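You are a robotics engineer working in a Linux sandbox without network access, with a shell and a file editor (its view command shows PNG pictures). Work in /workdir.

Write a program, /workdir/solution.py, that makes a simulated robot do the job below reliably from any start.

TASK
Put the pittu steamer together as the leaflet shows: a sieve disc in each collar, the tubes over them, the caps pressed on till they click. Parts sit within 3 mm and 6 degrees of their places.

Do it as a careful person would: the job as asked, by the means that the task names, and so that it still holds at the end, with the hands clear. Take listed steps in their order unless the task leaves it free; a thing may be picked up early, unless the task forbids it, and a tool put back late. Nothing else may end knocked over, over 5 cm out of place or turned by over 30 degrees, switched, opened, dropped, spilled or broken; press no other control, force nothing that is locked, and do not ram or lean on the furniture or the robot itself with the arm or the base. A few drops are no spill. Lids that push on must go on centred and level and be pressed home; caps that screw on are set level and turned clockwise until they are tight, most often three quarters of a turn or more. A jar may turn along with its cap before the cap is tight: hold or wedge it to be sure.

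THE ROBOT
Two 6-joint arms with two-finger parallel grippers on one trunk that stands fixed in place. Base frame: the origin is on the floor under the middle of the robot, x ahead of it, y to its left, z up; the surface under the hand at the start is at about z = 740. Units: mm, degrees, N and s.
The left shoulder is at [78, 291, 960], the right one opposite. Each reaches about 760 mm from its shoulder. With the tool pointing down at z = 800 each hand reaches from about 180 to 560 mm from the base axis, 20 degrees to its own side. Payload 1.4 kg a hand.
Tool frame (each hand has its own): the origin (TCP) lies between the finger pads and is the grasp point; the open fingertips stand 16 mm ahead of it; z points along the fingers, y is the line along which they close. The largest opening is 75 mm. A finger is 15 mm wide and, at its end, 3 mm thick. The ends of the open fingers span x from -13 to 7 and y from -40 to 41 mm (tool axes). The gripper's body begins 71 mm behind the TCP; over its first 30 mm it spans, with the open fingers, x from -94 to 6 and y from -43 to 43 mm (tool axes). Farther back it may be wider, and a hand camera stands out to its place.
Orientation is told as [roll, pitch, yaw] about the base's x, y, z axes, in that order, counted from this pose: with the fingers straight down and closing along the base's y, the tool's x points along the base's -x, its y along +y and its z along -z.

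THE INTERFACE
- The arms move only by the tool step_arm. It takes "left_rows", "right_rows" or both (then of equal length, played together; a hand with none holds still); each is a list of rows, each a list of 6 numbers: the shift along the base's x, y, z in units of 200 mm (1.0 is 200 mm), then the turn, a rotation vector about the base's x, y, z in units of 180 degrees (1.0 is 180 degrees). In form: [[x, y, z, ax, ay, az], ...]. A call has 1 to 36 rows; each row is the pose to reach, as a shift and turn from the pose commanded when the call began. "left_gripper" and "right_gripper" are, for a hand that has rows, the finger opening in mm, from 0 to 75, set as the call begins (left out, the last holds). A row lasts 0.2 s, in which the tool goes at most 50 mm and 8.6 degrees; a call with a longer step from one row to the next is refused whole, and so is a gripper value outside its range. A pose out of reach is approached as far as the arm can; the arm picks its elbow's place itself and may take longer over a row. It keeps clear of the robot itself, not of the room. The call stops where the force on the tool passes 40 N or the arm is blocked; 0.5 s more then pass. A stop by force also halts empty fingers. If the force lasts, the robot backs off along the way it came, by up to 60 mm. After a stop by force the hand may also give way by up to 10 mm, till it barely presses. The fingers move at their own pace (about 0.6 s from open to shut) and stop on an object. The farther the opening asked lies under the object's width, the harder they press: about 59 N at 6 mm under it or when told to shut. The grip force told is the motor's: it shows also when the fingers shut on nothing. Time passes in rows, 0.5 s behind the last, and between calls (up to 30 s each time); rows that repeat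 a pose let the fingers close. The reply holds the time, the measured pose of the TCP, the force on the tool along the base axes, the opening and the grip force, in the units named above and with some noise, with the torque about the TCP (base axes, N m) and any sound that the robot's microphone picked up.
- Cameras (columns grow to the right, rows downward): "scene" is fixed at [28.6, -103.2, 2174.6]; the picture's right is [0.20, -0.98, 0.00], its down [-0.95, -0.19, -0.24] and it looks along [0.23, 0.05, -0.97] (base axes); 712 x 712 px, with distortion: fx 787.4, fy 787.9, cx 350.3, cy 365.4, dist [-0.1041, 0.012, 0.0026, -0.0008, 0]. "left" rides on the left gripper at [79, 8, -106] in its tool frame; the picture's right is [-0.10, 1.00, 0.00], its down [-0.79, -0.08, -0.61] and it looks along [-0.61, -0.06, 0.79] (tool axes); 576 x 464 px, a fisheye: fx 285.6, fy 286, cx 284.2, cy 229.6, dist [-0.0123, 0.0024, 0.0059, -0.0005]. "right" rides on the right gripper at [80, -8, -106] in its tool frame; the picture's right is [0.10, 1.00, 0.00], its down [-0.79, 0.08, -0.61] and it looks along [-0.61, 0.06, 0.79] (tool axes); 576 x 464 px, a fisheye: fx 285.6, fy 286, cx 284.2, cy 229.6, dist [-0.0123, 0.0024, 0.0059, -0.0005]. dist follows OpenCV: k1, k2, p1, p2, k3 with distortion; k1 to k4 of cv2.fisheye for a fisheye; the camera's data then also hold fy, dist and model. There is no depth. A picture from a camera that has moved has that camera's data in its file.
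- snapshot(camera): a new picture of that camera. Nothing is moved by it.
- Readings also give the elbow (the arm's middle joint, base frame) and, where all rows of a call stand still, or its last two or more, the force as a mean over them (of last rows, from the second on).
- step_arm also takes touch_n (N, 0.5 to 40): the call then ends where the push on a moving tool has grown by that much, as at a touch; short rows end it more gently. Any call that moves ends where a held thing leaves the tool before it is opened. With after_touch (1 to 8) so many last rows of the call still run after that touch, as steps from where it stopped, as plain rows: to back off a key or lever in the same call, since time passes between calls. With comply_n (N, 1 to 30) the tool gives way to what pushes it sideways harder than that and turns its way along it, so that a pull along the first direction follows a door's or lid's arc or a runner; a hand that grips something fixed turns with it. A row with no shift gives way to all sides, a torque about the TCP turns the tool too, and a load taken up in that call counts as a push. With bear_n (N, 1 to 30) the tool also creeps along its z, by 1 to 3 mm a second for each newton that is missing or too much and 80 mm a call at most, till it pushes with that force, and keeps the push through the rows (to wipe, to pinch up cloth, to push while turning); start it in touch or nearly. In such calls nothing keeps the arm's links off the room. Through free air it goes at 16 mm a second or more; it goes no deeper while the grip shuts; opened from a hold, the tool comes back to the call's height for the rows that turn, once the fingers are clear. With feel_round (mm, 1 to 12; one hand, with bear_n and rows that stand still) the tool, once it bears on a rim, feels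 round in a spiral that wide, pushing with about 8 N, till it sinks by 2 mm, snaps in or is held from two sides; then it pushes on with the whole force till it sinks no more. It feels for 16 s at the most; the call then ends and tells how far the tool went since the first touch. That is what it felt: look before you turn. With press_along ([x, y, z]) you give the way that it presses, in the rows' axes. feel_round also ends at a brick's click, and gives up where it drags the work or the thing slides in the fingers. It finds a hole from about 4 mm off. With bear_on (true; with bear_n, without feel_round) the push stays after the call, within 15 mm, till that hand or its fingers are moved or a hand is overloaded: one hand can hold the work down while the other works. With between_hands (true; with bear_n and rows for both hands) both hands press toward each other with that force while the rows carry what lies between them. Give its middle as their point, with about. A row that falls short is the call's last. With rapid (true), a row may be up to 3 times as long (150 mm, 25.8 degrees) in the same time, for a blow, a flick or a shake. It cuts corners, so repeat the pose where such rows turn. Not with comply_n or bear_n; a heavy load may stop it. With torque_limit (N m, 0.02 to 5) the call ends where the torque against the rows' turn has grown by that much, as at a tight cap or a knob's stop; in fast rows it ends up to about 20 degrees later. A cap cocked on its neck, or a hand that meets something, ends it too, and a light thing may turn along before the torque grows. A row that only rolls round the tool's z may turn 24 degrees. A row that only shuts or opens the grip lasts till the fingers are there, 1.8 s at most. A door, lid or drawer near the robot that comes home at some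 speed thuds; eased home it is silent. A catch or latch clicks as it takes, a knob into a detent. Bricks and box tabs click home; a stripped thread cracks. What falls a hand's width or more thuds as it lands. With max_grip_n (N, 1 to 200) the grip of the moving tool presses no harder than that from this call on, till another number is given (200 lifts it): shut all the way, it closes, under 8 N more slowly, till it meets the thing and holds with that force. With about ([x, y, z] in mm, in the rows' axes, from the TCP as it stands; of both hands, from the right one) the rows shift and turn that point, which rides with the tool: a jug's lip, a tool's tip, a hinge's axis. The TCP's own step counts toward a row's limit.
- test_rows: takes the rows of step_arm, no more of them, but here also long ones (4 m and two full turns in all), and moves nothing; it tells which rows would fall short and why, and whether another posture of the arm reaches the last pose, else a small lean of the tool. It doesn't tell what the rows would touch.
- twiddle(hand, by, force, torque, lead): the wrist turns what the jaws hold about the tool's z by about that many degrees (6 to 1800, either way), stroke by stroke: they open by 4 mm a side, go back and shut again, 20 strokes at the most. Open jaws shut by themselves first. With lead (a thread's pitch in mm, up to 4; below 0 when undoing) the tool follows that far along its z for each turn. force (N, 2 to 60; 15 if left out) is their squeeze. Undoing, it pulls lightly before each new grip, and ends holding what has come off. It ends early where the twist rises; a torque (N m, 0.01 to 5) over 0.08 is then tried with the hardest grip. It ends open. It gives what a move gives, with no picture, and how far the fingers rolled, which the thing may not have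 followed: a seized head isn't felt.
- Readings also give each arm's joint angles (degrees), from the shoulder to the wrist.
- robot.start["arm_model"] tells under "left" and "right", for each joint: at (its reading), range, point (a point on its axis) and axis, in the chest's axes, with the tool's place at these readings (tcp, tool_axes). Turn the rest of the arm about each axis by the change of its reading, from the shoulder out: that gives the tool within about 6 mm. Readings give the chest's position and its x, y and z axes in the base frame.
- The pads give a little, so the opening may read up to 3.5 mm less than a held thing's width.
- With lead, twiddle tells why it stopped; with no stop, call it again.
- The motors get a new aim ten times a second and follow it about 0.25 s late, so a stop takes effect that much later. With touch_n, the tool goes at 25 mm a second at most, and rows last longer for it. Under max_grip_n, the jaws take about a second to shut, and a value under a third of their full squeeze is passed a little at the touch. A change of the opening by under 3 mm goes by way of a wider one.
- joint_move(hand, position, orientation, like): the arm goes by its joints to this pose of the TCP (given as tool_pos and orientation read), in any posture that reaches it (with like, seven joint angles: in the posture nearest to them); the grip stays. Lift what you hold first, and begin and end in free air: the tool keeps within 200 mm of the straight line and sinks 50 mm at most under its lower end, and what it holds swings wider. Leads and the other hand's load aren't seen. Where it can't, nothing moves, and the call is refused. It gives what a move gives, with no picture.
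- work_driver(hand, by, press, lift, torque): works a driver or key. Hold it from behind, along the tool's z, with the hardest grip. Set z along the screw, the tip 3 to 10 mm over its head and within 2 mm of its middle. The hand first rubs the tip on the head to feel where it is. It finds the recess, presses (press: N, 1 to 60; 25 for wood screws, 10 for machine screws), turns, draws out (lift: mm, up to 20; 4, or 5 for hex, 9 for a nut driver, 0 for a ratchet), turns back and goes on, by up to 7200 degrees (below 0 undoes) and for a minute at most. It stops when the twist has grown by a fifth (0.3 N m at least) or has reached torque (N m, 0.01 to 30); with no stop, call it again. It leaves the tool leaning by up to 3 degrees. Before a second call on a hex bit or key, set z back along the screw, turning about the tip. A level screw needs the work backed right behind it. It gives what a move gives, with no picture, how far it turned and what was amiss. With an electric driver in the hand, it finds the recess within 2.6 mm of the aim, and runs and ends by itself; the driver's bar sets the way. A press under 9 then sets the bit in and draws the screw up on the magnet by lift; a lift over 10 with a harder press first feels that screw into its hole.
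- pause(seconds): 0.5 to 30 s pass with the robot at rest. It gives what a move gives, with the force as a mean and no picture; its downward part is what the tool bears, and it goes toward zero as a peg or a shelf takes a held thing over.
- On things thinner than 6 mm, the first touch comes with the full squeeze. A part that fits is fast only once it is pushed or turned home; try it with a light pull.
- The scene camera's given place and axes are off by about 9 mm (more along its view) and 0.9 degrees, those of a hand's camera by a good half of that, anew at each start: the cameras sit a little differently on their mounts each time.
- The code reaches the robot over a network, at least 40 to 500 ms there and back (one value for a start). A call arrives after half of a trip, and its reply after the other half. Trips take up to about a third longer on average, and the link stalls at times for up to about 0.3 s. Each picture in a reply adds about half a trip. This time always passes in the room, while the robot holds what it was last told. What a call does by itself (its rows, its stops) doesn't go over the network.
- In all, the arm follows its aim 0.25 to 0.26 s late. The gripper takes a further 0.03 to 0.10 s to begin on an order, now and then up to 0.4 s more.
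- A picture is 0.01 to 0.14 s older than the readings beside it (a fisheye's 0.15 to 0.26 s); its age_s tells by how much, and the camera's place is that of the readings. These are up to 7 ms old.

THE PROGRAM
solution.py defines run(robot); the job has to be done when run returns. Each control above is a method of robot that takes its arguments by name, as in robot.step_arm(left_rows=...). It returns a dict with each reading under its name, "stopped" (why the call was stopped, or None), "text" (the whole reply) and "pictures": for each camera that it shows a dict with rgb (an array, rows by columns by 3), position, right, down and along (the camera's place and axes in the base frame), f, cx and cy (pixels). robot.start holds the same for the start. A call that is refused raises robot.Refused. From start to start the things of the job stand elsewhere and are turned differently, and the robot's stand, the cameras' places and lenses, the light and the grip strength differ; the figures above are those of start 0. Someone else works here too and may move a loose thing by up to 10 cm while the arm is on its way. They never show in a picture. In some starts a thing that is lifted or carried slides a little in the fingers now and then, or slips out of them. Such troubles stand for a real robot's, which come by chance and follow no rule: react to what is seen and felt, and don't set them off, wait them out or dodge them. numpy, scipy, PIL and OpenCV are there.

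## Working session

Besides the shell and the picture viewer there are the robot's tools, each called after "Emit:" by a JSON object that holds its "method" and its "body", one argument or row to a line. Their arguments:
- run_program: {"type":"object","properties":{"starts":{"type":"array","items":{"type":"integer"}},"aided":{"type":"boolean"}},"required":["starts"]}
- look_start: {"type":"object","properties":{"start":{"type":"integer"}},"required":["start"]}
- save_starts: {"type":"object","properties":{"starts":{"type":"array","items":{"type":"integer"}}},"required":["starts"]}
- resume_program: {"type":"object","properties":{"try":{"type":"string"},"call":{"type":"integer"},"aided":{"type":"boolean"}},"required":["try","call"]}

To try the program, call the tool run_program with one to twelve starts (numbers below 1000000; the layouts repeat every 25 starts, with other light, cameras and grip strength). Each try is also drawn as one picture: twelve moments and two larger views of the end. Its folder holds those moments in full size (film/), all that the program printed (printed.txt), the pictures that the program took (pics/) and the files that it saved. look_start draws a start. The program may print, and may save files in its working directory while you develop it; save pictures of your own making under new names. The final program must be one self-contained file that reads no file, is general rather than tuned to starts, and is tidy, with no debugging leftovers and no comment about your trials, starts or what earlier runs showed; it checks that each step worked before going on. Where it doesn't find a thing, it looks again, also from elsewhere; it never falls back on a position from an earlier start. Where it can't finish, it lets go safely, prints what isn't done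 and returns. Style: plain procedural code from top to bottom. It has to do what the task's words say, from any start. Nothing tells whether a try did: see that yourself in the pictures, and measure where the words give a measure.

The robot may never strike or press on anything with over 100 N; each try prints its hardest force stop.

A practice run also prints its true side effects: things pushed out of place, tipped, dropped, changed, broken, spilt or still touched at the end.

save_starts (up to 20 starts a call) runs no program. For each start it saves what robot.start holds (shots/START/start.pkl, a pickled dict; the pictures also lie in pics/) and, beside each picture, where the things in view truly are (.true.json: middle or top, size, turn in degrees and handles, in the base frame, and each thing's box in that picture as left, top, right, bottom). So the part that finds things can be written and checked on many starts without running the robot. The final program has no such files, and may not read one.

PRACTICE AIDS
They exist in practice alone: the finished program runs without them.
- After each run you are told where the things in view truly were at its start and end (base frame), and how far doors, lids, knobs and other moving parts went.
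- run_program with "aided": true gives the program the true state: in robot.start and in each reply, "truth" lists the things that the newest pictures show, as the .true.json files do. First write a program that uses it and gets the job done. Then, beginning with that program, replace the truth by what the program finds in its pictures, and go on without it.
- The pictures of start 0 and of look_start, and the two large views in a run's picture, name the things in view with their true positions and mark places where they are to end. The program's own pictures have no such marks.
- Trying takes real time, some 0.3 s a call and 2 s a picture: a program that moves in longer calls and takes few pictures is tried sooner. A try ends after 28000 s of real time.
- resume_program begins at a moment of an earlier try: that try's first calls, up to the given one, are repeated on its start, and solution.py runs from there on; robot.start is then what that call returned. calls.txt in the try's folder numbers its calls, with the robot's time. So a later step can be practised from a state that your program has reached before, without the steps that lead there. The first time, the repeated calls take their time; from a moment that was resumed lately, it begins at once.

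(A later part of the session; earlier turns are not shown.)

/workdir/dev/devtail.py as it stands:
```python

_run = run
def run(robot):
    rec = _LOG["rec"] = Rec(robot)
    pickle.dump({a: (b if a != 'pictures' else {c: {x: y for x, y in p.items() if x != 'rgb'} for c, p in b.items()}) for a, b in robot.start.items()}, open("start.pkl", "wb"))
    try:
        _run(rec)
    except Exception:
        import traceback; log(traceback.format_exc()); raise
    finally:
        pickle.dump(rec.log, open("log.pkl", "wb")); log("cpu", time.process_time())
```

```bash
cd /workdir && ls && wc -l src/* && cat build.sh && cat src/1_geometry.py
```

```text
__pycache__
build.sh
dev
pics
runs
shots
solution.py
src
src_v1
start0
tools
view
  322 src/1_geometry.py
  399 src/2_vision.py
   51 src/3_job.py
  120 src/4_motion.py
  276 src/5_planner.py
  162 src/6_survey.py
  228 src/7_handling.py
   47 src/8_main.py
 1605 total
#!/bin/bash
# build.sh dev [experiment] | final
cd /workdir
if [ "$1" = final ]; then cat src/[0-9]_*.py | grep -v '#dev$' > solution.py
else { echo 'import os; os.environ["OMP_NUM_THREADS"]=os.environ["OPENBLAS_NUM_THREADS"]="1"'; cat src/1_*.py dev/devhead.py src/[2-9]_*.py $2 dev/devtail.py; } > solution.py; fi
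python -m py_compile solution.py && wc -l solution.py
"""Puts the pittu steamer together: the lid on the pot, a disc in each collar, the tubes, then the caps.

Lengths are in mm and angles in degrees. A pose is a 4 x 4 matrix. A step is six numbers: a shift, and a turn
about the pose's own origin. One Kalman filter holds the errors of both arms, of the cameras and of all parts.
"""
import cv2
import numpy as np
from scipy import ndimage
from scipy.sparse.csgraph import dijkstra
from scipy.spatial.transform import Rotation

inv = np.linalg.inv
norm = np.linalg.norm

TABLE = 740.0
UP = np.array([0.0, 0.0, 1.0])
SIDE = {"left": 1, "right": -1}
DOWN = np.diag([-1.0, 1.0, -1.0, 1.0])


# ---------------------------------------------------------------- poses

def shift(x, y, z):
    pose = np.eye(4)
    pose[:3, 3] = x, y, z
    return pose


def turn(axis, degrees):
    """A turn about x, y or z (0, 1, 2); for an array of angles, an array of turns."""
    angle = np.radians(degrees)
    pose = np.tile(np.eye(4), np.shape(angle) + (1, 1))
    i, j = (axis + 1) % 3, (axis + 2) % 3
    pose[..., i, i] = pose[..., j, j] = np.cos(angle)
    pose[..., j, i] = np.sin(angle)
    pose[..., i, j] = -np.sin(angle)
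    return pose


def carry(pose, points):
    return np.asarray(points, float) @ np.swapaxes(pose[..., :3, :3], -1, -2) + (
        pose[..., None, :3, 3] if pose.ndim > 2 else pose[:3, 3])


def nudge(pose, step):
    moved = shift(*(pose[:3, 3] + step[:3]))
    moved[:3, :3] = Rotation.from_rotvec(step[3:], degrees=True).as_matrix() @ pose[:3, :3]
    return moved


def step_between(start, end):
    swing = Rotation.from_matrix(end[:3, :3] @ start[:3, :3].T).as_rotvec(degrees=True)
    return np.r_[end[:3, 3] - start[:3, 3], swing]


def lever(origin, point):
    """Turns a step about origin into the same step about point."""
    matrix = np.eye(6)
    matrix[:3, 3:] = np.radians(np.cross(np.eye(3), point - origin).T)
    return matrix


def in_axes(pose):
    """Turns a step in the pose's axes into a step in the outer axes."""
    return np.kron(np.eye(2), pose[:3, :3])


def tilt_of(pose):
    return np.degrees(np.arccos(np.clip(pose[2, 2], -1, 1)))


def disc_grid(radius, spacing):
    line = np.arange(-radius, radius + 0.01, spacing)
    points = np.stack(np.meshgrid(line, line), -1).reshape(-1, 2)
    return points[norm(points, axis=1) <= radius]


# ---------------------------------------------------------------- the arms' geometry

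UPPER_ARM = 264.0
FOREARM = np.hypot(245.0, 60.0)
FOREARM_BEND = np.degrees(np.arctan2(60.0, 245.0))
WRIST_TO_TOOL = np.array([44.0, 0.0, 166.3])
JOINT_LOW = np.array([-100.0, -80.0, 22.0, -84.0, 10.0, -110.0])
JOINT_HIGH = np.array([100.0, 112.0, 150.0, 84.0, 170.0, 110.0])
GRIPPER_WEIGHT = 7.0
GRIPPER_MIDDLE = np.array([-35.0, 0.0, -100.0])
FLEX = np.array([0.0, 0.0, 0.0, 0.8, 0.8, 0.0])
JOINTS, BASE, STRAY, MOUNT, BACKLASH = (slice(i, i + 6) for i in range(0, 30, 6))


def links(hand, base, joints):
    """The frames of the six joints and of the tool, for one posture or an array of them."""
    side, q = SIDE[hand], np.moveaxis(joints, -1, 0)
    frames = [base @ turn(2, -side * q[0])]
    frames.append(frames[-1] @ shift(20, 0, 0) @ turn(1, q[1]))
    frames.append(frames[-1] @ shift(0, 0, UPPER_ARM) @ turn(1, q[2] - 90))
    frames.append(frames[-1] @ shift(245, 0, 60) @ turn(1, q[3] - 90))
    frames.append(frames[-1] @ shift(0, 0, -74) @ turn(0, side * (q[4] - 90)))
    frames.append(frames[-1] @ turn(2, side * q[5]))
    return frames + [frames[-1] @ DOWN @ shift(*WRIST_TO_TOOL)]


def solve_joints(hand, base, pose):
    """The joint angles for a tool pose, or None where it is out of reach."""
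    side, local = SIDE[hand], inv(base) @ pose
    wrist = carry(local, -WRIST_TO_TOOL)
    bearing = np.degrees(np.arctan2(wrist[1], wrist[0]))
    axes = turn(2, -bearing) @ local @ DOWN
    pitch = np.arctan2(axes[0, 2], axes[2, 2])
    out, up = np.hypot(wrist[0], wrist[1]) - 20 + 74 * np.sin(pitch), wrist[2] + 74 * np.cos(pitch)
    span = np.hypot(out, up)
    if not 60 < span < UPPER_ARM + FOREARM:
        return None
    shoulder = np.arctan2(out, up) - np.arccos((span**2 + UPPER_ARM**2 - FOREARM**2) / (2 * span * UPPER_ARM))
    elbow = np.arccos((span**2 - UPPER_ARM**2 - FOREARM**2) / (2 * UPPER_ARM * FOREARM))
    shoulder, elbow = np.degrees(shoulder), np.degrees(elbow) + FOREARM_BEND
    return np.array([-side * bearing, shoulder, elbow, np.degrees(pitch) + 180 - shoulder - elbow,
                     90 - side * np.degrees(np.arcsin(axes[1, 2])),
                     side * np.degrees(np.arctan2(axes[1, 0], axes[1, 1]))])


def jacobian(hand, frames, point):
    """The step about point that one degree of each joint makes."""
    side = SIDE[hand]
    axes = np.array([sign * frame[:3, axis] for frame, axis, sign
                     in zip(frames, (2, 1, 1, 1, 0, 2), (-side, 1, 1, 1, side, side))])
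    origins = np.array([frame[:3, 3] for frame in frames[:6]])
    return np.r_[np.radians(np.cross(axes, point - origins).T), axes.T]


def torques(hand, frames, point, weight):
    """The joint torques (N m) of a weight (N) that hangs at point."""
    return -weight * np.degrees(jacobian(hand, frames, point)[2]) / 1000


def nominal_base(hand):
    return shift(60, 300 * SIDE[hand], 960)


def true_base(arm):
    return nudge(nominal_base(arm["hand"]), arm["error"][BASE])


def load_torques(arm, joints):
    if arm["held"] is None:
        return np.zeros(6)
    frames = links(arm["hand"], nominal_base(arm["hand"]), joints)
    shape = SHAPES[arm["held"]["kind"]]
    middle = carry(frames[-1] @ arm["held"]["pose"], UP * shape["height"] / 2)
    return torques(arm["hand"], frames, middle, shape["weight"])


def joint_error(arm, joints):
    """How far the links stand from the motors' readings, backlash apart."""
    frames = links(arm["hand"], nominal_base(arm["hand"]), joints)
    own = torques(arm["hand"], frames, carry(frames[-1], GRIPPER_MIDDLE), GRIPPER_WEIGHT)
    return arm["error"][JOINTS] + FLEX * (own + load_torques(arm, joints))


def true_joints(arm):
    return arm["read"] + joint_error(arm, arm["read"]) + arm["play"] * arm["error"][BACKLASH]


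def tool_pose(arm, joints=None):
    frames = links(arm["hand"], true_base(arm), true_joints(arm) if joints is None else joints)
    return nudge(frames[-1], arm["error"][STRAY])


def joints_for(arm, pose):
    """The true joint angles that put the tool at pose, or None where they are out of range."""
    joints = solve_joints(arm["hand"], true_base(arm), nudge(pose, -arm["error"][STRAY]))
    if joints is None:
        return None
    motors = joints - arm["error"][JOINTS]
    return joints if (motors > JOINT_LOW).all() and (motors < JOINT_HIGH).all() else None


def aim(point, yaw, lean):
    """The tool pose at point with level jaws, its fingers leaning from straight down toward yaw."""
    return shift(*point) @ turn(2, yaw) @ turn(1, -lean) @ DOWN


def bearing_of(hand, point):
    return np.degrees(np.arctan2(point[1] - 300 * SIDE[hand], point[0] - 60))


FINGER_CORNERS = np.array([(7.1, 2.8, 14.5), (7.0, 7.2, -10.6), (7.1, 20.2, -42.0), (7.0, 25.0, -72.0),
                           (7.7, 0.0, 16.5), (-6.7, 0.0, 16.4), (-43.5, 0.5, -34.5), (-94.0, 0.0, -65.0),
                           (-6.7, 2.8, 16.0), (7.0, 0.0, -72.0), (-94.0, 12.0, -72.0)])
FINGER_EDGES = ((0, 1, 8), (1, 2, 16), (4, 5, 3), (5, 6, 16))


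def along(start, end, count, radius):
    return np.c_[np.linspace(start, end, count), np.full(count, float(radius))]


def gripper_balls(opening, mount):
    """Balls (x, y, z, radius) in the tool's frame that cover the fingers, the gripper's body and its camera."""
    corners = FINGER_CORNERS + (0, opening / 2, 0)
    finger = np.vstack([along(corners[a], corners[b], count, 1) for a, b, count
                        in ((0, 1, 3), (1, 2, 3), (2, 3, 2), (4, 9, 6), (5, 6, 5), (6, 7, 4), (8, 10, 6))])
    body = [along((x, -30, -86), (x, 30, -86), 4, 16) for x in (-80, -56, -32, -8)]
    return np.vstack([finger, finger * (1, -1, 1, 1), *body, along((-44, 0, -115), (-44, 0, -166), 3, 36),
                      along((-15, 0, -140), mount[:3, 3], 6, 8), [(*mount[:3, 3], 16)]])


def body_balls(arm, joints, opening):
    """The balls of the whole arm in the base frame, for an array of postures."""
    frames = links(arm["hand"], true_base(arm), joints)
    groups = ((frames[1], along((0, 0, 60), (0, 0, UPPER_ARM), 5, 45)),
              (frames[2], along((40, 0, 60), (245, 0, 60), 6, 42)),
              (frames[3], along((0, 0, -35), (0, 0, -74), 2, 42)),
              (frames[6], gripper_balls(opening, arm["mount"])))
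    return (np.concatenate([carry(frame, balls[:, :3]) for frame, balls in groups], axis=1),
            np.concatenate([balls[:, 3] for _, balls in groups]))


# ---------------------------------------------------------------- the parts' shapes
# Each part stands on z = 0 of its own frame and is round about z.
# rings: (radius, z, look, points, half arc; below 0 for the far side). sides: (radius, z from, z to, look, points).
# wall: the (radius, z) line that blocks the view. tints: (radius, z, -1 for grey or +1 for redder than the wood).
# solids: (radius, z from, z to).

EDGE, DARK, RIDGE = 0, 1, 2
COLLARS = [carry(turn(2, 120.0 * i), (52.0, 0, 0)) for i in range(3)]
SHAPES = {
    "pot": dict(rings=[(84.4, 81.6, RIDGE, 40, 180), (86.3, 82.0, EDGE, 48, 180)], sides=[(95.0, 36, 44, EDGE, 2)],
                wall=[(70, 0), (88, 20), (93, 40), (84, 74), (84, 80)], tints=[(82, 72, -1), (40, 2, -1)],
                solids=[(96, 0, 60), (88, 60, 82)], radius=96, height=82, weight=5.0),
    "lid": dict(rings=[(92.1, 9.0, EDGE, 56, 180)], sides=[], wall=[(0, 8), (90, 8)],
                tints=[(84, 9, -1), (12, 9, -1)], solids=[(92, 0, 10), (77, 10, 26)],
                radius=92, height=26, weight=3.0),
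    "collar": dict(rings=[(23.0, 24.9, RIDGE, 18, 180), (5.4, 10.1, DARK, 8, 180), (15.5, 20.5, EDGE, 10, 180)],
                   sides=[(24.2, 14, 22, EDGE, 2)], wall=[(23, 10), (23, 24), (21, 20), (16.2, 20), (16.2, 10)],
                   tints=[]),
    "disc": dict(rings=[(20.8, 1.7, EDGE, 32, 180), (5.6, 21.0, EDGE, 8, 180)], sides=[(5.6, 10, 19, EDGE, 2)],
                 wall=[(19.5, 0), (19.5, 1.2), (4.6, 1.2), (4.6, 19.5), (0, 19.5)], tints=[(16, 1.7, -1)],
                 solids=[(21, 0, 2), (6, 2, 22)], radius=21, height=22, weight=0.2),
    "tube": dict(rings=[(27.4, 2.5, RIDGE, 32, 180), (25.3, 125.0, EDGE, 32, 180), (29.7, 30.2, EDGE, 8, 80),
                        (26.6, 90.2, EDGE, 6, 60)],
                 sides=[(30.1, 34, 86, EDGE, 7), (26.4, 96, 122, EDGE, 4), (26.2, 8, 22, EDGE, 2)],
                 wall=[(25, 0), (25, 30), (29, 30), (29, 90), (25, 90), (25, 124)],
                 tints=[(30, 45, 1), (30, 75, 1)], solids=[(30, 0, 92), (27, 92, 125)],
                 radius=30, height=125, weight=1.5),
    "cap": dict(rings=[(28.8, 12.2, EDGE, 36, 180), (9.8, 27.9, DARK, 8, -70), (8.3, 15.6, DARK, 4, 70)],
                sides=[(9.6, 22, 28, DARK, 3), (28.7, 2, 10, EDGE, 2)],
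                wall=[(27.5, 0), (27.5, 11.5), (5.5, 11.5), (5.5, 21), (8.5, 21), (8.5, 27), (0, 27)],
                tints=[(20, 12.3, -1)], solids=[(29.5, 0, 13), (10, 13, 31)], radius=30, height=31, weight=0.5),
}


def pieces(kind):
    own = [(SHAPES[kind], np.zeros(3))]
    return own + [(SHAPES["collar"], centre) for centre in COLLARS] if kind == "lid" else own


def part_pose(part):
    """The pose in the base frame; a held part's own pose is kept in the tool's frame."""
    return part["pose"] if part["arm"] is None else tool_pose(part["arm"]) @ part["pose"]


def hides(kind, points, eye):
    """Which points the part hides from eye, all in the part's frame."""
    way = eye - points
    length = norm(way, axis=1)[:, None]
    way = way / length
    hidden = np.zeros(len(points), bool)
    for shape, centre in pieces(kind):
        wall, start = np.array(shape["wall"], float), points - centre
        (r0, z0), (r1, z1) = wall[:-1].T, wall[1:].T
        rise = np.where(z1 == z0, 0.01, z1 - z0)
        at, slope = r0 + (r1 - r0) / rise * (start[:, 2:] - z0), (r1 - r0) / rise * way[:, 2:]
        a = (way[:, :2] ** 2).sum(1)[:, None] - slope**2 + 1e-12
        b = (start[:, :2] * way[:, :2]).sum(1)[:, None] - at * slope
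        square = b * b - a * ((start[:, :2] ** 2).sum(1)[:, None] - at**2)
        for sign in (1, -1):
            reach = (sign * np.sqrt(np.maximum(square, 0)) - b) / a
            share = (start[:, 2:] + reach * way[:, 2:] - z0) / rise
            hidden |= ((square > 0) & (reach > 2.0) & (reach < length) & (share >= 0) & (share <= 1)).any(1)
    return hidden


def circle(angles):
    return np.c_[np.cos(angles), np.sin(angles), np.zeros(len(angles))]


def outline(kind, eye):
    """The marks of a part that show from eye: rows of point, outward normal, look and tint, in its frame."""
    rows = []
    for shape, centre in pieces(kind):
        near = eye - centre
        bearing, span = np.arctan2(near[1], near[0]), np.hypot(near[0], near[1])
        for radius, z, look, count, arc in shape["rings"]:
            if arc == 180 and 0 < near[2] - z < 0.3 * (span - radius):
                count, arc = count // 2, -80
            out = circle(bearing + np.pi * (arc < 0) + np.radians(arc) * ((2 * np.arange(count) + 1) / count - 1))
            points = out * radius + UP * z
            normals = np.cross(np.cross(UP, out), near - points) * (1 if near[2] > z else -1)
            rows.append(np.c_[points + centre, normals / norm(normals, axis=1)[:, None], [(look, 0)] * count])
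        for radius, low, high, look, count in shape["sides"]:
            if span > 1.2 * radius:
                out = circle(bearing + np.repeat([1, -1], count) * np.arccos(radius / span))
                heights = np.tile(np.linspace(low, high, count), 2)[:, None]
                rows.append(np.c_[out * radius + UP * heights + centre, out, [(look, 0)] * (2 * count)])
        for radius, z, tint in shape["tints"]:
            out = circle(bearing + np.arange(12) * np.pi / 6)
            rows.append(np.c_[out * radius + UP * z + centre, out, [(EDGE, tint)] * 12])
    rows = np.vstack(rows)
    return rows[~hides(kind, rows[:, :3], eye)]


def finger_outline(opening, eye):
    """The marks of the two fingers, in the tool's frame."""
    rows = []
    for side in (1, -1):
        corners = (FINGER_CORNERS + (0, opening / 2, 0)) * (1, side, 1)
        for a, b, count in FINGER_EDGES:
            points = np.linspace(corners[a], corners[b], count + 2)[1:-1]
            normals = np.cross(corners[b] - corners[a], eye - points)
            rows.append(np.c_[points, normals / norm(normals, axis=1)[:, None], [(EDGE, 0)] * count])
    return np.vstack(rows)
```

```bash
cd /workdir && cat src/2_vision.py src/3_job.py
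```

```text
# ---------------------------------------------------------------- pictures

def project(lens, points):
    """Pixels of points given in the camera's frame."""
    x, y, z, k = points[..., 0], points[..., 1], points[..., 2], lens["dist"]
    if lens["model"] == "fisheye":
        out = np.hypot(x, y) + 1e-6
        angle = np.arctan2(out, z)
        bent = np.minimum(angle * angle, 2.0)
        scale = angle * (1 + bent * (k[0] + bent * (k[1] + bent * (k[2] + bent * k[3])))) / out
        u, v = x * scale, y * scale
    else:
        a, b = x / z, y / z
        bent = np.minimum(a * a + b * b, 1.5)
        scale = 1 + bent * (k[0] + bent * (k[1] + bent * k[4]))
        u = a * scale + 2 * k[2] * a * b + k[3] * (bent + 2 * a * a)
        v = b * scale + k[2] * (bent + 2 * b * b) + 2 * k[3] * a * b
    return np.stack([lens["f"] * u + lens["cx"], lens["fy"] * v + lens["cy"]], -1)


def pixels(shot, points):
    return project(shot["lens"], carry(inv(shot["pose"]), points))


def sample(image, where, method=cv2.INTER_LINEAR):
    """The image's values at an array of pixels; zero outside it."""
    flat = where.reshape(-1, 2).astype(np.float32)
    padded = np.vstack([flat, np.zeros((-len(flat) % 256, 2), np.float32)]).reshape(-1, 256, 2)
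    if not len(flat):
        return np.zeros(where.shape[:-1] + image.shape[2:])
    values = cv2.remap(image, padded, None, method).reshape((-1,) + image.shape[2:])
    return values[:len(flat)].reshape(where.shape[:-1] + image.shape[2:])


def read_camera(picture):
    pose = shift(*picture["position"])
    pose[:3, :3] = Rotation.from_matrix(np.array([picture[key] for key in ("right", "down", "along")]).T).as_matrix()
    return pose


def camera_pose(job, camera):
    if camera == "scene":
        return nudge(job["scene"]["pose"], job["scene"]["error"])
    arm = job["arms"][camera]
    return tool_pose(arm) @ nudge(arm["mount"], arm["error"][MOUNT])


def open_view(job, shot):
    """1 where the picture shows the room, 0 where the robot itself or the lens's rim is in the way."""
    lens, mask = shot["lens"], np.ones(shot["colour"].shape[:2], np.uint8)
    for hand, arm in job["arms"].items():
        if hand == shot["camera"]:
            to_camera = inv(nudge(arm["mount"], arm["error"][MOUNT]))
            mask &= cv2.circle(np.zeros_like(mask), (int(lens["cx"]), int(lens["cy"])), 300, 1, -1)
            body = [(x, y, z) for x in (-94, 7) for y in (-43, 43) for z in (-70, -101)]
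            body += [(-10, y, -150) for y in (-35, 35)]
            fingers = [(FINGER_CORNERS + (0, arm["opening"] / 2, 0)) * (1, side, 1) for side in (1, -1)]
            for corners in fingers + [body]:
                spots = project(lens, carry(to_camera, corners))
                cv2.fillConvexPoly(mask, cv2.convexHull(spots.astype(np.int32)), 0)
        else:
            centres, radii = body_balls(arm, true_joints(arm)[None], arm["opening"])
            sizes = (radii + 8) * lens["f"] / norm(centres[0] - shot["pose"][:3, 3], axis=1)
            for (u, v), size in zip(pixels(shot, centres[0]), sizes):
                cv2.circle(mask, (int(u), int(v)), int(size), 0, -1)
    return cv2.erode(mask, np.ones((7, 7), np.uint8), borderValue=0).astype(np.float32)


def prepare(job, camera, picture, fingers_too=False):
    """A picture with what the fits need: colour, edge directions, and redness beside the table's wood."""
    red, green, blue = np.moveaxis(picture["rgb"].astype(np.float32), -1, 0)
    light = (red + green + blue) / 3
    colour = cv2.GaussianBlur(np.dstack([light, 1.2 * (red - blue), 0.6 * (red - 2 * green + blue)]), (0, 0), 0.6)
    redness = np.log(cv2.GaussianBlur(red + 4, (0, 0), 0.9) / cv2.GaussianBlur(blue + 4, (0, 0), 0.9))
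    lens = {key: picture[key] for key in ("f", "fy", "cx", "cy", "model")}
    lens["dist"] = [float(k) for k in picture["dist"]]
    shot = dict(camera=camera, lens=lens, colour=colour, pose=camera_pose(job, camera))
    shot["mask"] = open_view(job, shot)
    if camera not in job["wood"]:
        spots = pixels(shot, np.c_[disc_grid(300, 12) * (0.6, 1.5) + (480, 0), np.full(len(disc_grid(300, 12)), TABLE)])
        spots = spots[sample(shot["mask"], spots) > 0.99]
        reds = sample(redness, spots)
        wooden = reds > np.percentile(reds, 80) - 0.15
        job["wood"][camera] = np.median(sample(light, spots)[wooden]), np.median(reds[wooden])
    shot["colour"] /= job["wood"][camera][0]
    across, down = cv2.Sobel(colour, -1, 1, 0) / 8, cv2.Sobel(colour, -1, 0, 1) / 8
    xx, yy, xy = (across * across).sum(2), (down * down).sum(2), (across * down).sum(2)
    tensor = cv2.GaussianBlur(np.dstack([xx - yy, 2 * xy, xx + yy]), (0, 0), 0.9)
    tint = np.clip((redness - job["wood"][camera][1]) / 0.25, -1, 1)
    shot["cues"] = np.dstack([tensor[..., :2] / (tensor[..., 2:] + 0.03**2), tint])
    if not fingers_too:
        shot["cues"] *= shot["mask"][..., None]
    return shot


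def marks_of(shot, kind, pose, blockers=()):
    """A part's marks in the base frame, without those that the picture cannot show, and the share that is left."""
    eye = shot["pose"][:3, 3]
    marks = outline(kind, carry(inv(pose), eye))
    marks[:, :3], marks[:, 3:6] = carry(pose, marks[:, :3]), marks[:, 3:6] @ pose[:3, :3].T
    free = sample(shot["mask"], pixels(shot, marks[:, :3])) > 0.99
    for other, other_pose in blockers:
        if free.any():
            back = inv(other_pose)
            free[free] = ~hides(other, carry(back, marks[free, :3]), carry(back, eye))
    return marks[free], free.mean() if len(free) else 0.0


def match(shot, marks, points, cues):
    """How well the edges and the tints agree with the picture, for each trial place of the marks' points."""
    normals = pixels(shot, marks[:, :3] + marks[:, 3:6]) - pixels(shot, marks[:, :3])
    double = 2 * np.arctan2(normals[:, 1], normals[:, 0])
    values, edge = sample(cues, pixels(shot, points.astype(np.float32))), marks[:, 7] == 0
    edges = (values[:, edge, 0] * np.cos(double[edge]) + values[:, edge, 1] * np.sin(double[edge])).sum(1)
    tints = (values[:, ~edge, 2] * marks[~edge, 7]).sum(1) + 0.5
    return edges / max(edge.sum(), 12) * np.clip(0.45 + 0.7 * tints / ((~edge).sum() + 1), 0.1, 1)


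def find_edges(shot, marks, window):
    """Pixels from each mark to its edge, pixels per mm there, and how distinct the edge is."""
    spots = pixels(shot, marks[:, :3])
    normals = pixels(shot, marks[:, :3] + marks[:, 3:6] * 0.1) - spots
    scale = norm(normals, axis=1)
    normals /= scale[:, None]
    offsets = np.arange(-window - 1.5, window + 1.51, 0.5)
    lines = spots[:, None] + normals[:, None] * offsets[:, None]
    beside = normals[:, None, ::-1] * (1, -1)
    profile = sum(sample(shot["colour"], lines + beside * k, cv2.INTER_CUBIC) for k in (-1, 0, 1)) / 3
    slope, light = profile[:, 4:-2] - profile[:, 2:-4], profile[..., 0]
    inner, outer = light[:, 3:-3] - light[:, :-6], light[:, 3:-3] - light[:, 6:]
    ridge = np.minimum(inner, outer) / 2 + (inner + outer) / 4
    response = np.choose(marks[:, 6:7].astype(int), [norm(slope, axis=2), slope[..., 0], ridge])
    before, here, after, offsets = response[:, :-2], response[:, 1:-1], response[:, 2:], offsets[4:-4]
    peaks = np.where((here >= before) & (here >= after), np.maximum(here, 0), 0)
    best = np.arange(len(marks)), (np.sqrt(peaks) * (1 - 0.6 * (offsets / window) ** 2)).argmax(1)
    bend = np.minimum(before[best] - 2 * here[best] + after[best], -1e-6)
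    found = offsets[best[1]] + 0.5 * np.clip(0.5 * (before[best] - after[best]) / bend, -0.5, 0.5)
    return found, scale * 10, peaks[best] ** 2 / (peaks[best] ** 2 + 0.06**2)


def shift_per_step(marks, origin):
    """How far each mark moves along its normal for a step about origin."""
    return np.c_[marks[:, 3:6], np.radians(np.cross(marks[:, :3] - origin, marks[:, 3:6]))]


def fit_pose(shot, marks_at, pose, spread, random):
    """Fits an outline to the picture, near pose as far as the covariance spread allows.

    Returns the step from pose, the information that the picture gives on it, and the quality of the fit.
    """
    step, values, vectors = np.zeros(6), *np.linalg.eigh(spread)
    root = vectors * np.sqrt(np.maximum(values, 0))
    marks = marks_at(pose)
    if len(marks) < 14:
        return step, np.zeros((6, 6)), 0.0
    per_mm = shot["lens"]["f"] / norm(marks[:, :3].mean(0) - shot["pose"][:3, 3])
    doubt = per_mm * norm(shift_per_step(marks, pose[:3, 3]) @ root, axis=1).max()
    width = 1.6
    while doubt * width > 1.5 and len(marks) >= 14:
        reach = doubt * width
        steps = step + np.vstack([np.zeros(6), random.normal(size=(int(min(150 + 4 * reach**2, 3000)), 6)) @ root.T * width])
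        few, here = marks[::1 + len(marks) // 70], nudge(pose, step)[:3, 3]
        swings = Rotation.from_rotvec(steps[:, 3:] - step[3:], degrees=True).as_matrix()
        points = (few[:, :3] - here) @ swings.transpose(0, 2, 1) + (pose[:3, 3] + steps[:, :3])[:, None]
        cues = cv2.GaussianBlur(shot["cues"], (0, 0), min(reach / 10, 2.5)) if reach > 8 else shot["cues"]
        step = steps[match(shot, few, points, cues).argmax()]
        marks = marks_at(nudge(pose, step))
        width *= 0.3
    for window in (5, 4, 3, 2, 2) if doubt > 2 else (3, 2, 2):
        moved = nudge(pose, step)
        marks = marks_at(moved)
        edges = marks[marks[:, 7] == 0]
        if len(edges) < 12:
            return step, np.zeros((6, 6)), 0.0
        found, scale, distinct = find_edges(shot, edges, window)
        noise = window / 3
        weights = distinct / (1 + (found / noise) ** 2) / noise**2
        rows = shift_per_step(edges, moved[:3, 3]) * scale[:, None]
        info = rows.T @ (rows * weights[:, None])
        step = spread @ np.linalg.solve(np.eye(6) + info @ spread, rows.T @ (weights * found) + info @ step)
    marks = marks_at(nudge(pose, step))
    return step, info, match(shot, marks, marks[None, :, :3], shot["cues"])[0]


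# ---------------------------------------------------------------- the filter

ARM_MEAN = np.array([[0, 0.9, 0.1, 0.4, 0, 0], [1, 0, 0, 0, -1.15, 0], [0, 0, 0, 0, 0, 0], [0, 0, 2, 0, 0, 0],
                     [0.05, 0.02, 0.01, 0.02, 0.03, 0.02]]).ravel()
ARM_SPREAD = np.array([[0.7, 0.5, 0.4, 2.3, 1.8, 2.0], [3, 2.5, 2, 0.2, 0.3, 0.1], [0.5, 0.5, 0.5, 0.1, 0.1, 0.1],
                       [4.5, 3.5, 6, 0.3, 0.3, 0.3], [0.06, 0.05, 0.05, 0.06, 0.08, 0.08]]).ravel()
GOOD_FIT = 0.3


def states(owner):
    return slice(owner["slot"], owner["slot"] + owner["size"])


def forget(job, part, spread):
    """Cuts a part's ties to the other estimates and gives it this covariance."""
    job["spread"][states(part), :] = job["spread"][:, states(part)] = 0
    job["spread"][states(part), states(part)] = spread


def arm_effect(job, arm, point):
    """The step about point by which the tool is off, for each state of the filter."""
    base = true_base(arm)
    frames = links(arm["hand"], base, true_joints(arm))
    effect = np.zeros((6, len(job["spread"])))
    moves = jacobian(arm["hand"], frames, point)
    effect[:, states(arm)] = np.c_[moves, lever(base[:3, 3], point), lever(frames[-1][:3, 3], point),
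                                   np.zeros((6, 6)), moves * arm["play"]]
    return effect


def camera_effect(job, camera, point):
    swing = lever(camera_pose(job, camera)[:3, 3], point)
    if camera == "scene":
        effect = np.zeros((6, len(job["spread"])))
        effect[:, states(job["scene"])] = swing
        return effect
    arm = job["arms"][camera]
    effect = arm_effect(job, arm, point)
    effect[:, states(arm)][:, MOUNT] = swing @ in_axes(tool_pose(arm))
    return effect


def part_effect(job, part):
    if part["arm"] is None:
        effect = np.zeros((6, len(job["spread"])))
        effect[:, states(part)] = np.eye(6)
        return effect
    effect = arm_effect(job, part["arm"], part_pose(part)[:3, 3])
    effect[:, states(part)] = in_axes(tool_pose(part["arm"]))
    return effect


def measurement_noise(shot, origin, step, info):
    """The covariance of a fit, with room for the errors that its marks share."""
    sight = origin - shot["pose"][:3, 3]
    noise = 3 * inv(info + np.eye(6) * 1e-5) + np.diag([0.2, 0.2, 0.2, 0.12, 0.12, 0.12]) ** 2
    noise[:3, :3] += np.outer(sight, sight) * 0.004**2
    noise[:3, :3] += np.eye(3) * ((0.15 * norm(sight) / shot["lens"]["f"]) ** 2 + (0.03 * norm(step[:3])) ** 2)
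    return noise


def correct(job, effect, step, noise):
    """The Kalman update for a measured step, of which effect tells how it follows from the states."""
    gain = job["spread"] @ effect.T @ inv(effect @ job["spread"] @ effect.T + noise)
    change = gain @ step
    job["spread"] -= gain @ effect @ job["spread"]
    job["spread"] = (job["spread"] + job["spread"].T) / 2
    for owner in (*job["arms"].values(), job["scene"]):
        owner["error"] = owner["error"] + change[states(owner)]
    for part in job["parts"]:
        if part["pose"] is not None:
            part["pose"] = nudge(part["pose"], change[states(part)])


def unbiased(step, info, spread):
    """Takes the pull of the prior back out of a fitted step."""
    return step + inv(info + np.eye(6) * 1e-5) @ np.linalg.solve(spread + np.eye(6) * 1e-9, step)


def fit_mount(job, shot):
    """Finds how a hand's camera sits on its mount from the fingers that it shows."""
    arm = job["arms"][shot["camera"]]
    tool = tool_pose(arm)
    eye = carry(inv(tool), shot["pose"][:3, 3])

    def marks_at(pose):
        marks = finger_outline(arm["opening"], eye)
        return np.c_[carry(pose, marks[:, :3]), marks[:, 3:6] @ pose[:3, :3].T, marks[:, 6:]]

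    effect = arm_effect(job, arm, tool[:3, 3]) - camera_effect(job, arm["hand"], tool[:3, 3])
    spread = effect @ job["spread"] @ effect.T
    step, info, quality = fit_pose(shot, marks_at, tool, spread, job["random"])
    if quality > GOOD_FIT:
        correct(job, effect, unbiased(step, info, spread), 2 * inv(info + np.eye(6) * 1e-5) + np.eye(6) * 0.1**2)
    return quality > GOOD_FIT


def blockers_of(job, part):
    return [(other["kind"], part_pose(other)) for other in job["parts"] if other is not part and other["pose"] is not None]


def locate(job, shot, part, slack):
    """Fits a part near its estimate, or as far from it as the covariance slack allows.

    Returns the fit, False where the part is not there, or None where the picture cannot tell.
    """
    shot["pose"] = camera_pose(job, shot["camera"])
    pose = part_pose(part)
    origin, size = pose[:3, 3], SHAPES[part["kind"]]["radius"]
    blockers = [(kind, other) for kind, other in blockers_of(job, part)
                if may_hide(shot["pose"][:3, 3], pose, part["kind"], other, kind)]
    marks, share = marks_of(shot, part["kind"], pose, blockers)
    if share < 0.25 or len(marks) < 18 or size * shot["lens"]["f"] / norm(origin - shot["pose"][:3, 3]) < 7:
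        return None
    effect = part_effect(job, part) - camera_effect(job, shot["camera"], origin)
    expected = effect @ job["spread"] @ effect.T + np.eye(6) * 1e-4
    own = effect[:, states(part)]
    spread = expected + own @ slack @ own.T + np.diag([0.4, 0.4, 0.4, 0.1, 0.1, 0.1]) ** 2
    step, info, quality = fit_pose(shot, lambda at: marks_of(shot, part["kind"], at, blockers)[0], pose, spread,
                                   job["random"])
    part["quality"] = quality  #dev
    if quality < GOOD_FIT:
        return False if share > 0.6 else None
    return dict(pose=nudge(pose, step), quality=quality, effect=effect, expected=expected, spread=spread,
                step=unbiased(step, info, spread), noise=measurement_noise(shot, origin, step, info))


def track(job, shot, part, slack):
    """Locates a part and learns from that. A part that lies far from its estimate is taken to have moved."""
    fit = locate(job, shot, part, slack)
    if fit:
        surprise = fit["step"] @ np.linalg.solve(fit["expected"] + fit["noise"], fit["step"])
        part["surprise"] = surprise  #dev
        if surprise > 25:
            job["spread"][states(part), states(part)] += slack
            surprise = fit["step"] @ np.linalg.solve(fit["spread"] + fit["noise"], fit["step"])
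        correct(job, fit["effect"], fit["step"], fit["noise"] * max(1.0, surprise / 12))
    return fit


def may_hide(eye, pose, kind, other_pose, other_kind):
    """Whether the other part is near enough to the line of sight to hide some of this one."""
    (middle, reach), (other, other_reach) = [
        (carry(at, UP * SHAPES[name]["height"] / 2), np.hypot(SHAPES[name]["radius"], SHAPES[name]["height"] / 2))
        for at, name in ((pose, kind), (other_pose, other_kind))]
    share = np.clip((other - eye) @ (middle - eye) / norm(middle - eye) ** 2, 0, 1)
    return norm(eye + share * (middle - eye) - other) < reach + other_reach


# ---------------------------------------------------------------- finding things on the table

CELL = 4.0
TILE = 16
AREA_CORNER = np.array([190.0, -670.0])
AREA_CELLS = (11 * TILE, 20 * TILE)


def cell_places():
    return np.moveaxis(np.indices(AREA_CELLS), 0, -1) * CELL + AREA_CORNER


def score_map(shot, kind, blockers):
    """For each cell of the table, how well the part would match there and how much the picture counts."""
    places, scores, counts = cell_places(), np.zeros(AREA_CELLS), np.zeros(AREA_CELLS)
    eye = shot["pose"][:3, 3]
    for i in range(0, AREA_CELLS[0], TILE):
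        for j in range(0, AREA_CELLS[1], TILE):
            tile = np.s_[i:i + TILE, j:j + TILE]
            feet = np.c_[places[tile].reshape(-1, 2), np.full(TILE * TILE, TABLE)]
            middle = feet.mean(0)
            size = SHAPES[kind]["radius"] * shot["lens"]["f"] / norm(middle - eye)
            if size < 7 or not sample(shot["mask"], pixels(shot, feet[::5] + UP * SHAPES[kind]["height"] / 2)).any():
                continue
            marks = outline(kind, eye - middle)
            if kind == "lid":
                marks = marks[(norm(marks[:, :2], axis=1) > 80) | (marks[:, 7] != 0)]
            marks = marks[::1 + len(marks) // 60]
            points = feet[:, None] + marks[:, :3]
            few = points[:, ::6].reshape(-1, 3)
            free = sample(shot["mask"], pixels(shot, few)) > 0.99
            for other, pose in blockers:
                if may_hide(eye, shift(*middle), "pot", pose, other):
                    free &= ~hides(other, carry(inv(pose), few), carry(inv(pose), eye))
            share = free.reshape(len(feet), -1).mean(1)
            marks[:, :3] += middle
            scores[tile] = (match(shot, marks, points, shot["cues"]) / np.maximum(share, 0.6)).reshape(TILE, TILE)
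            counts[tile] = (np.clip(2 * share - 0.6, 0, 1) * min(size / 14, 1)).reshape(TILE, TILE)
    return scores, counts


def best_cells(scores, count, apart):
    """The count highest peaks of a map, as (place, score)."""
    places, scores, peaks = cell_places(), scores.copy(), []
    for _ in range(count):
        cell = np.unravel_index(scores.argmax(), scores.shape)
        peaks.append((places[cell], scores[cell]))
        scores[norm(places - places[cell], axis=2) < apart] = -1
    return peaks


def standing(shots, kind, place):
    """The pose of a part that stands at place, the lid turned as it matches best, and its score."""
    best = None, -1.0
    for yaw in range(0, 120, 6) if kind == "lid" else (0,):
        pose, total, weight = shift(*place, TABLE) @ turn(2, float(yaw)), 0.0, 0.01
        for shot in shots:
            marks, share = marks_of(shot, kind, pose)
            if len(marks) >= 14:
                trials = marks[:, :3] + np.c_[disc_grid(4, 2), np.zeros(13)][:, None]
                total, weight = total + share * match(shot, marks, trials, shot["cues"]).max(), weight + share
        if total / weight > best[1]:
            best = pose, total / weight
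    return best


# ---------------------------------------------------------------- the state of the job

def read_pose(reply, hand):
    pose = shift(*reply[hand + "_tool_pos"])
    pose[:3, :3] = Rotation.from_euler("xyz", reply[hand + "_orientation"], degrees=True).as_matrix()
    return pose @ DOWN


def note(job, reply):
    """Takes over the readings of a reply."""
    job["clicked"] |= "snap" in str(reply.get("heard"))
    for hand, arm in job["arms"].items():
        read = solve_joints(hand, nominal_base(hand), read_pose(reply, hand))
        listed = np.delete(reply[hand + "_joint angles"], 2)
        read = listed if read is None or abs(read - listed).max() > 0.5 else read
        moved = np.where(abs(read - arm["read"]) > 0.06, read - arm["read"], 0)
        arm["play"] = np.clip(arm["play"] - moved / np.maximum(arm["error"][BACKLASH], 0.05), -1, 1)
        arm["read"], arm["opening"] = read, float(reply[hand + "_gripper_width"])
        arm["force"] = np.array(reply[hand + "_ft_force"], float)
        kept = np.exp(-(norm(moved) + 0.3) / 25)
        stray = arm["slot"] + np.arange(arm["size"])[STRAY]
        weight = 0 if arm["held"] is None else SHAPES[arm["held"]["kind"]]["weight"]
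        arm["error"][STRAY] *= kept
        job["spread"][stray, :] *= kept
        job["spread"][:, stray] *= kept
        job["spread"][stray, stray] += (1 - kept**2) * (ARM_SPREAD[STRAY] * (1.3 + weight / 2)) ** 2
    return reply


def begin(robot):
    """The job's state at the start: nothing found yet, nothing calibrated."""
    start = robot.start
    kinds = ["pot", "lid"] + ["disc"] * 3 + ["tube"] * 3 + ["cap"] * 3
    job = dict(robot=robot, random=np.random.default_rng(1), wood={}, arms={}, clicked=False, room=np.full(AREA_CELLS, np.inf),
               scene=dict(slot=60, size=6, error=np.zeros(6), pose=read_camera(start["pictures"]["scene"])),
               parts=[dict(kind=kind, slot=66 + 6 * i, size=6, pose=None, arm=None, seat=None, done=False, moves=0, failed=[])
                      for i, kind in enumerate(kinds)],
               spread=np.diag(np.r_[ARM_SPREAD, ARM_SPREAD, 8, 8, 12, 0.8, 0.8, 0.8, np.zeros(6 * len(kinds))] ** 2))
    for i, hand in enumerate(SIDE):
        read = np.delete(start[hand + "_joint angles"], 2)
        job["arms"][hand] = dict(hand=hand, slot=30 * i, size=30, error=ARM_MEAN.copy(), read=read, held=None,
                                 play=np.zeros(6), command=read, friction=FRICTION.copy(), droop=DROOP.copy(),
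                                 mount=inv(read_pose(start, hand)) @ read_camera(start["pictures"][hand]))
        wrist_pitch, base_x = 30 * i + 3, 30 * i + 6
        tie = np.eye(len(job["spread"]))
        tie[base_x, wrist_pitch] = 4.2
        job["spread"] = tie @ job["spread"] @ tie.T
    note(job, start)
    return job
```

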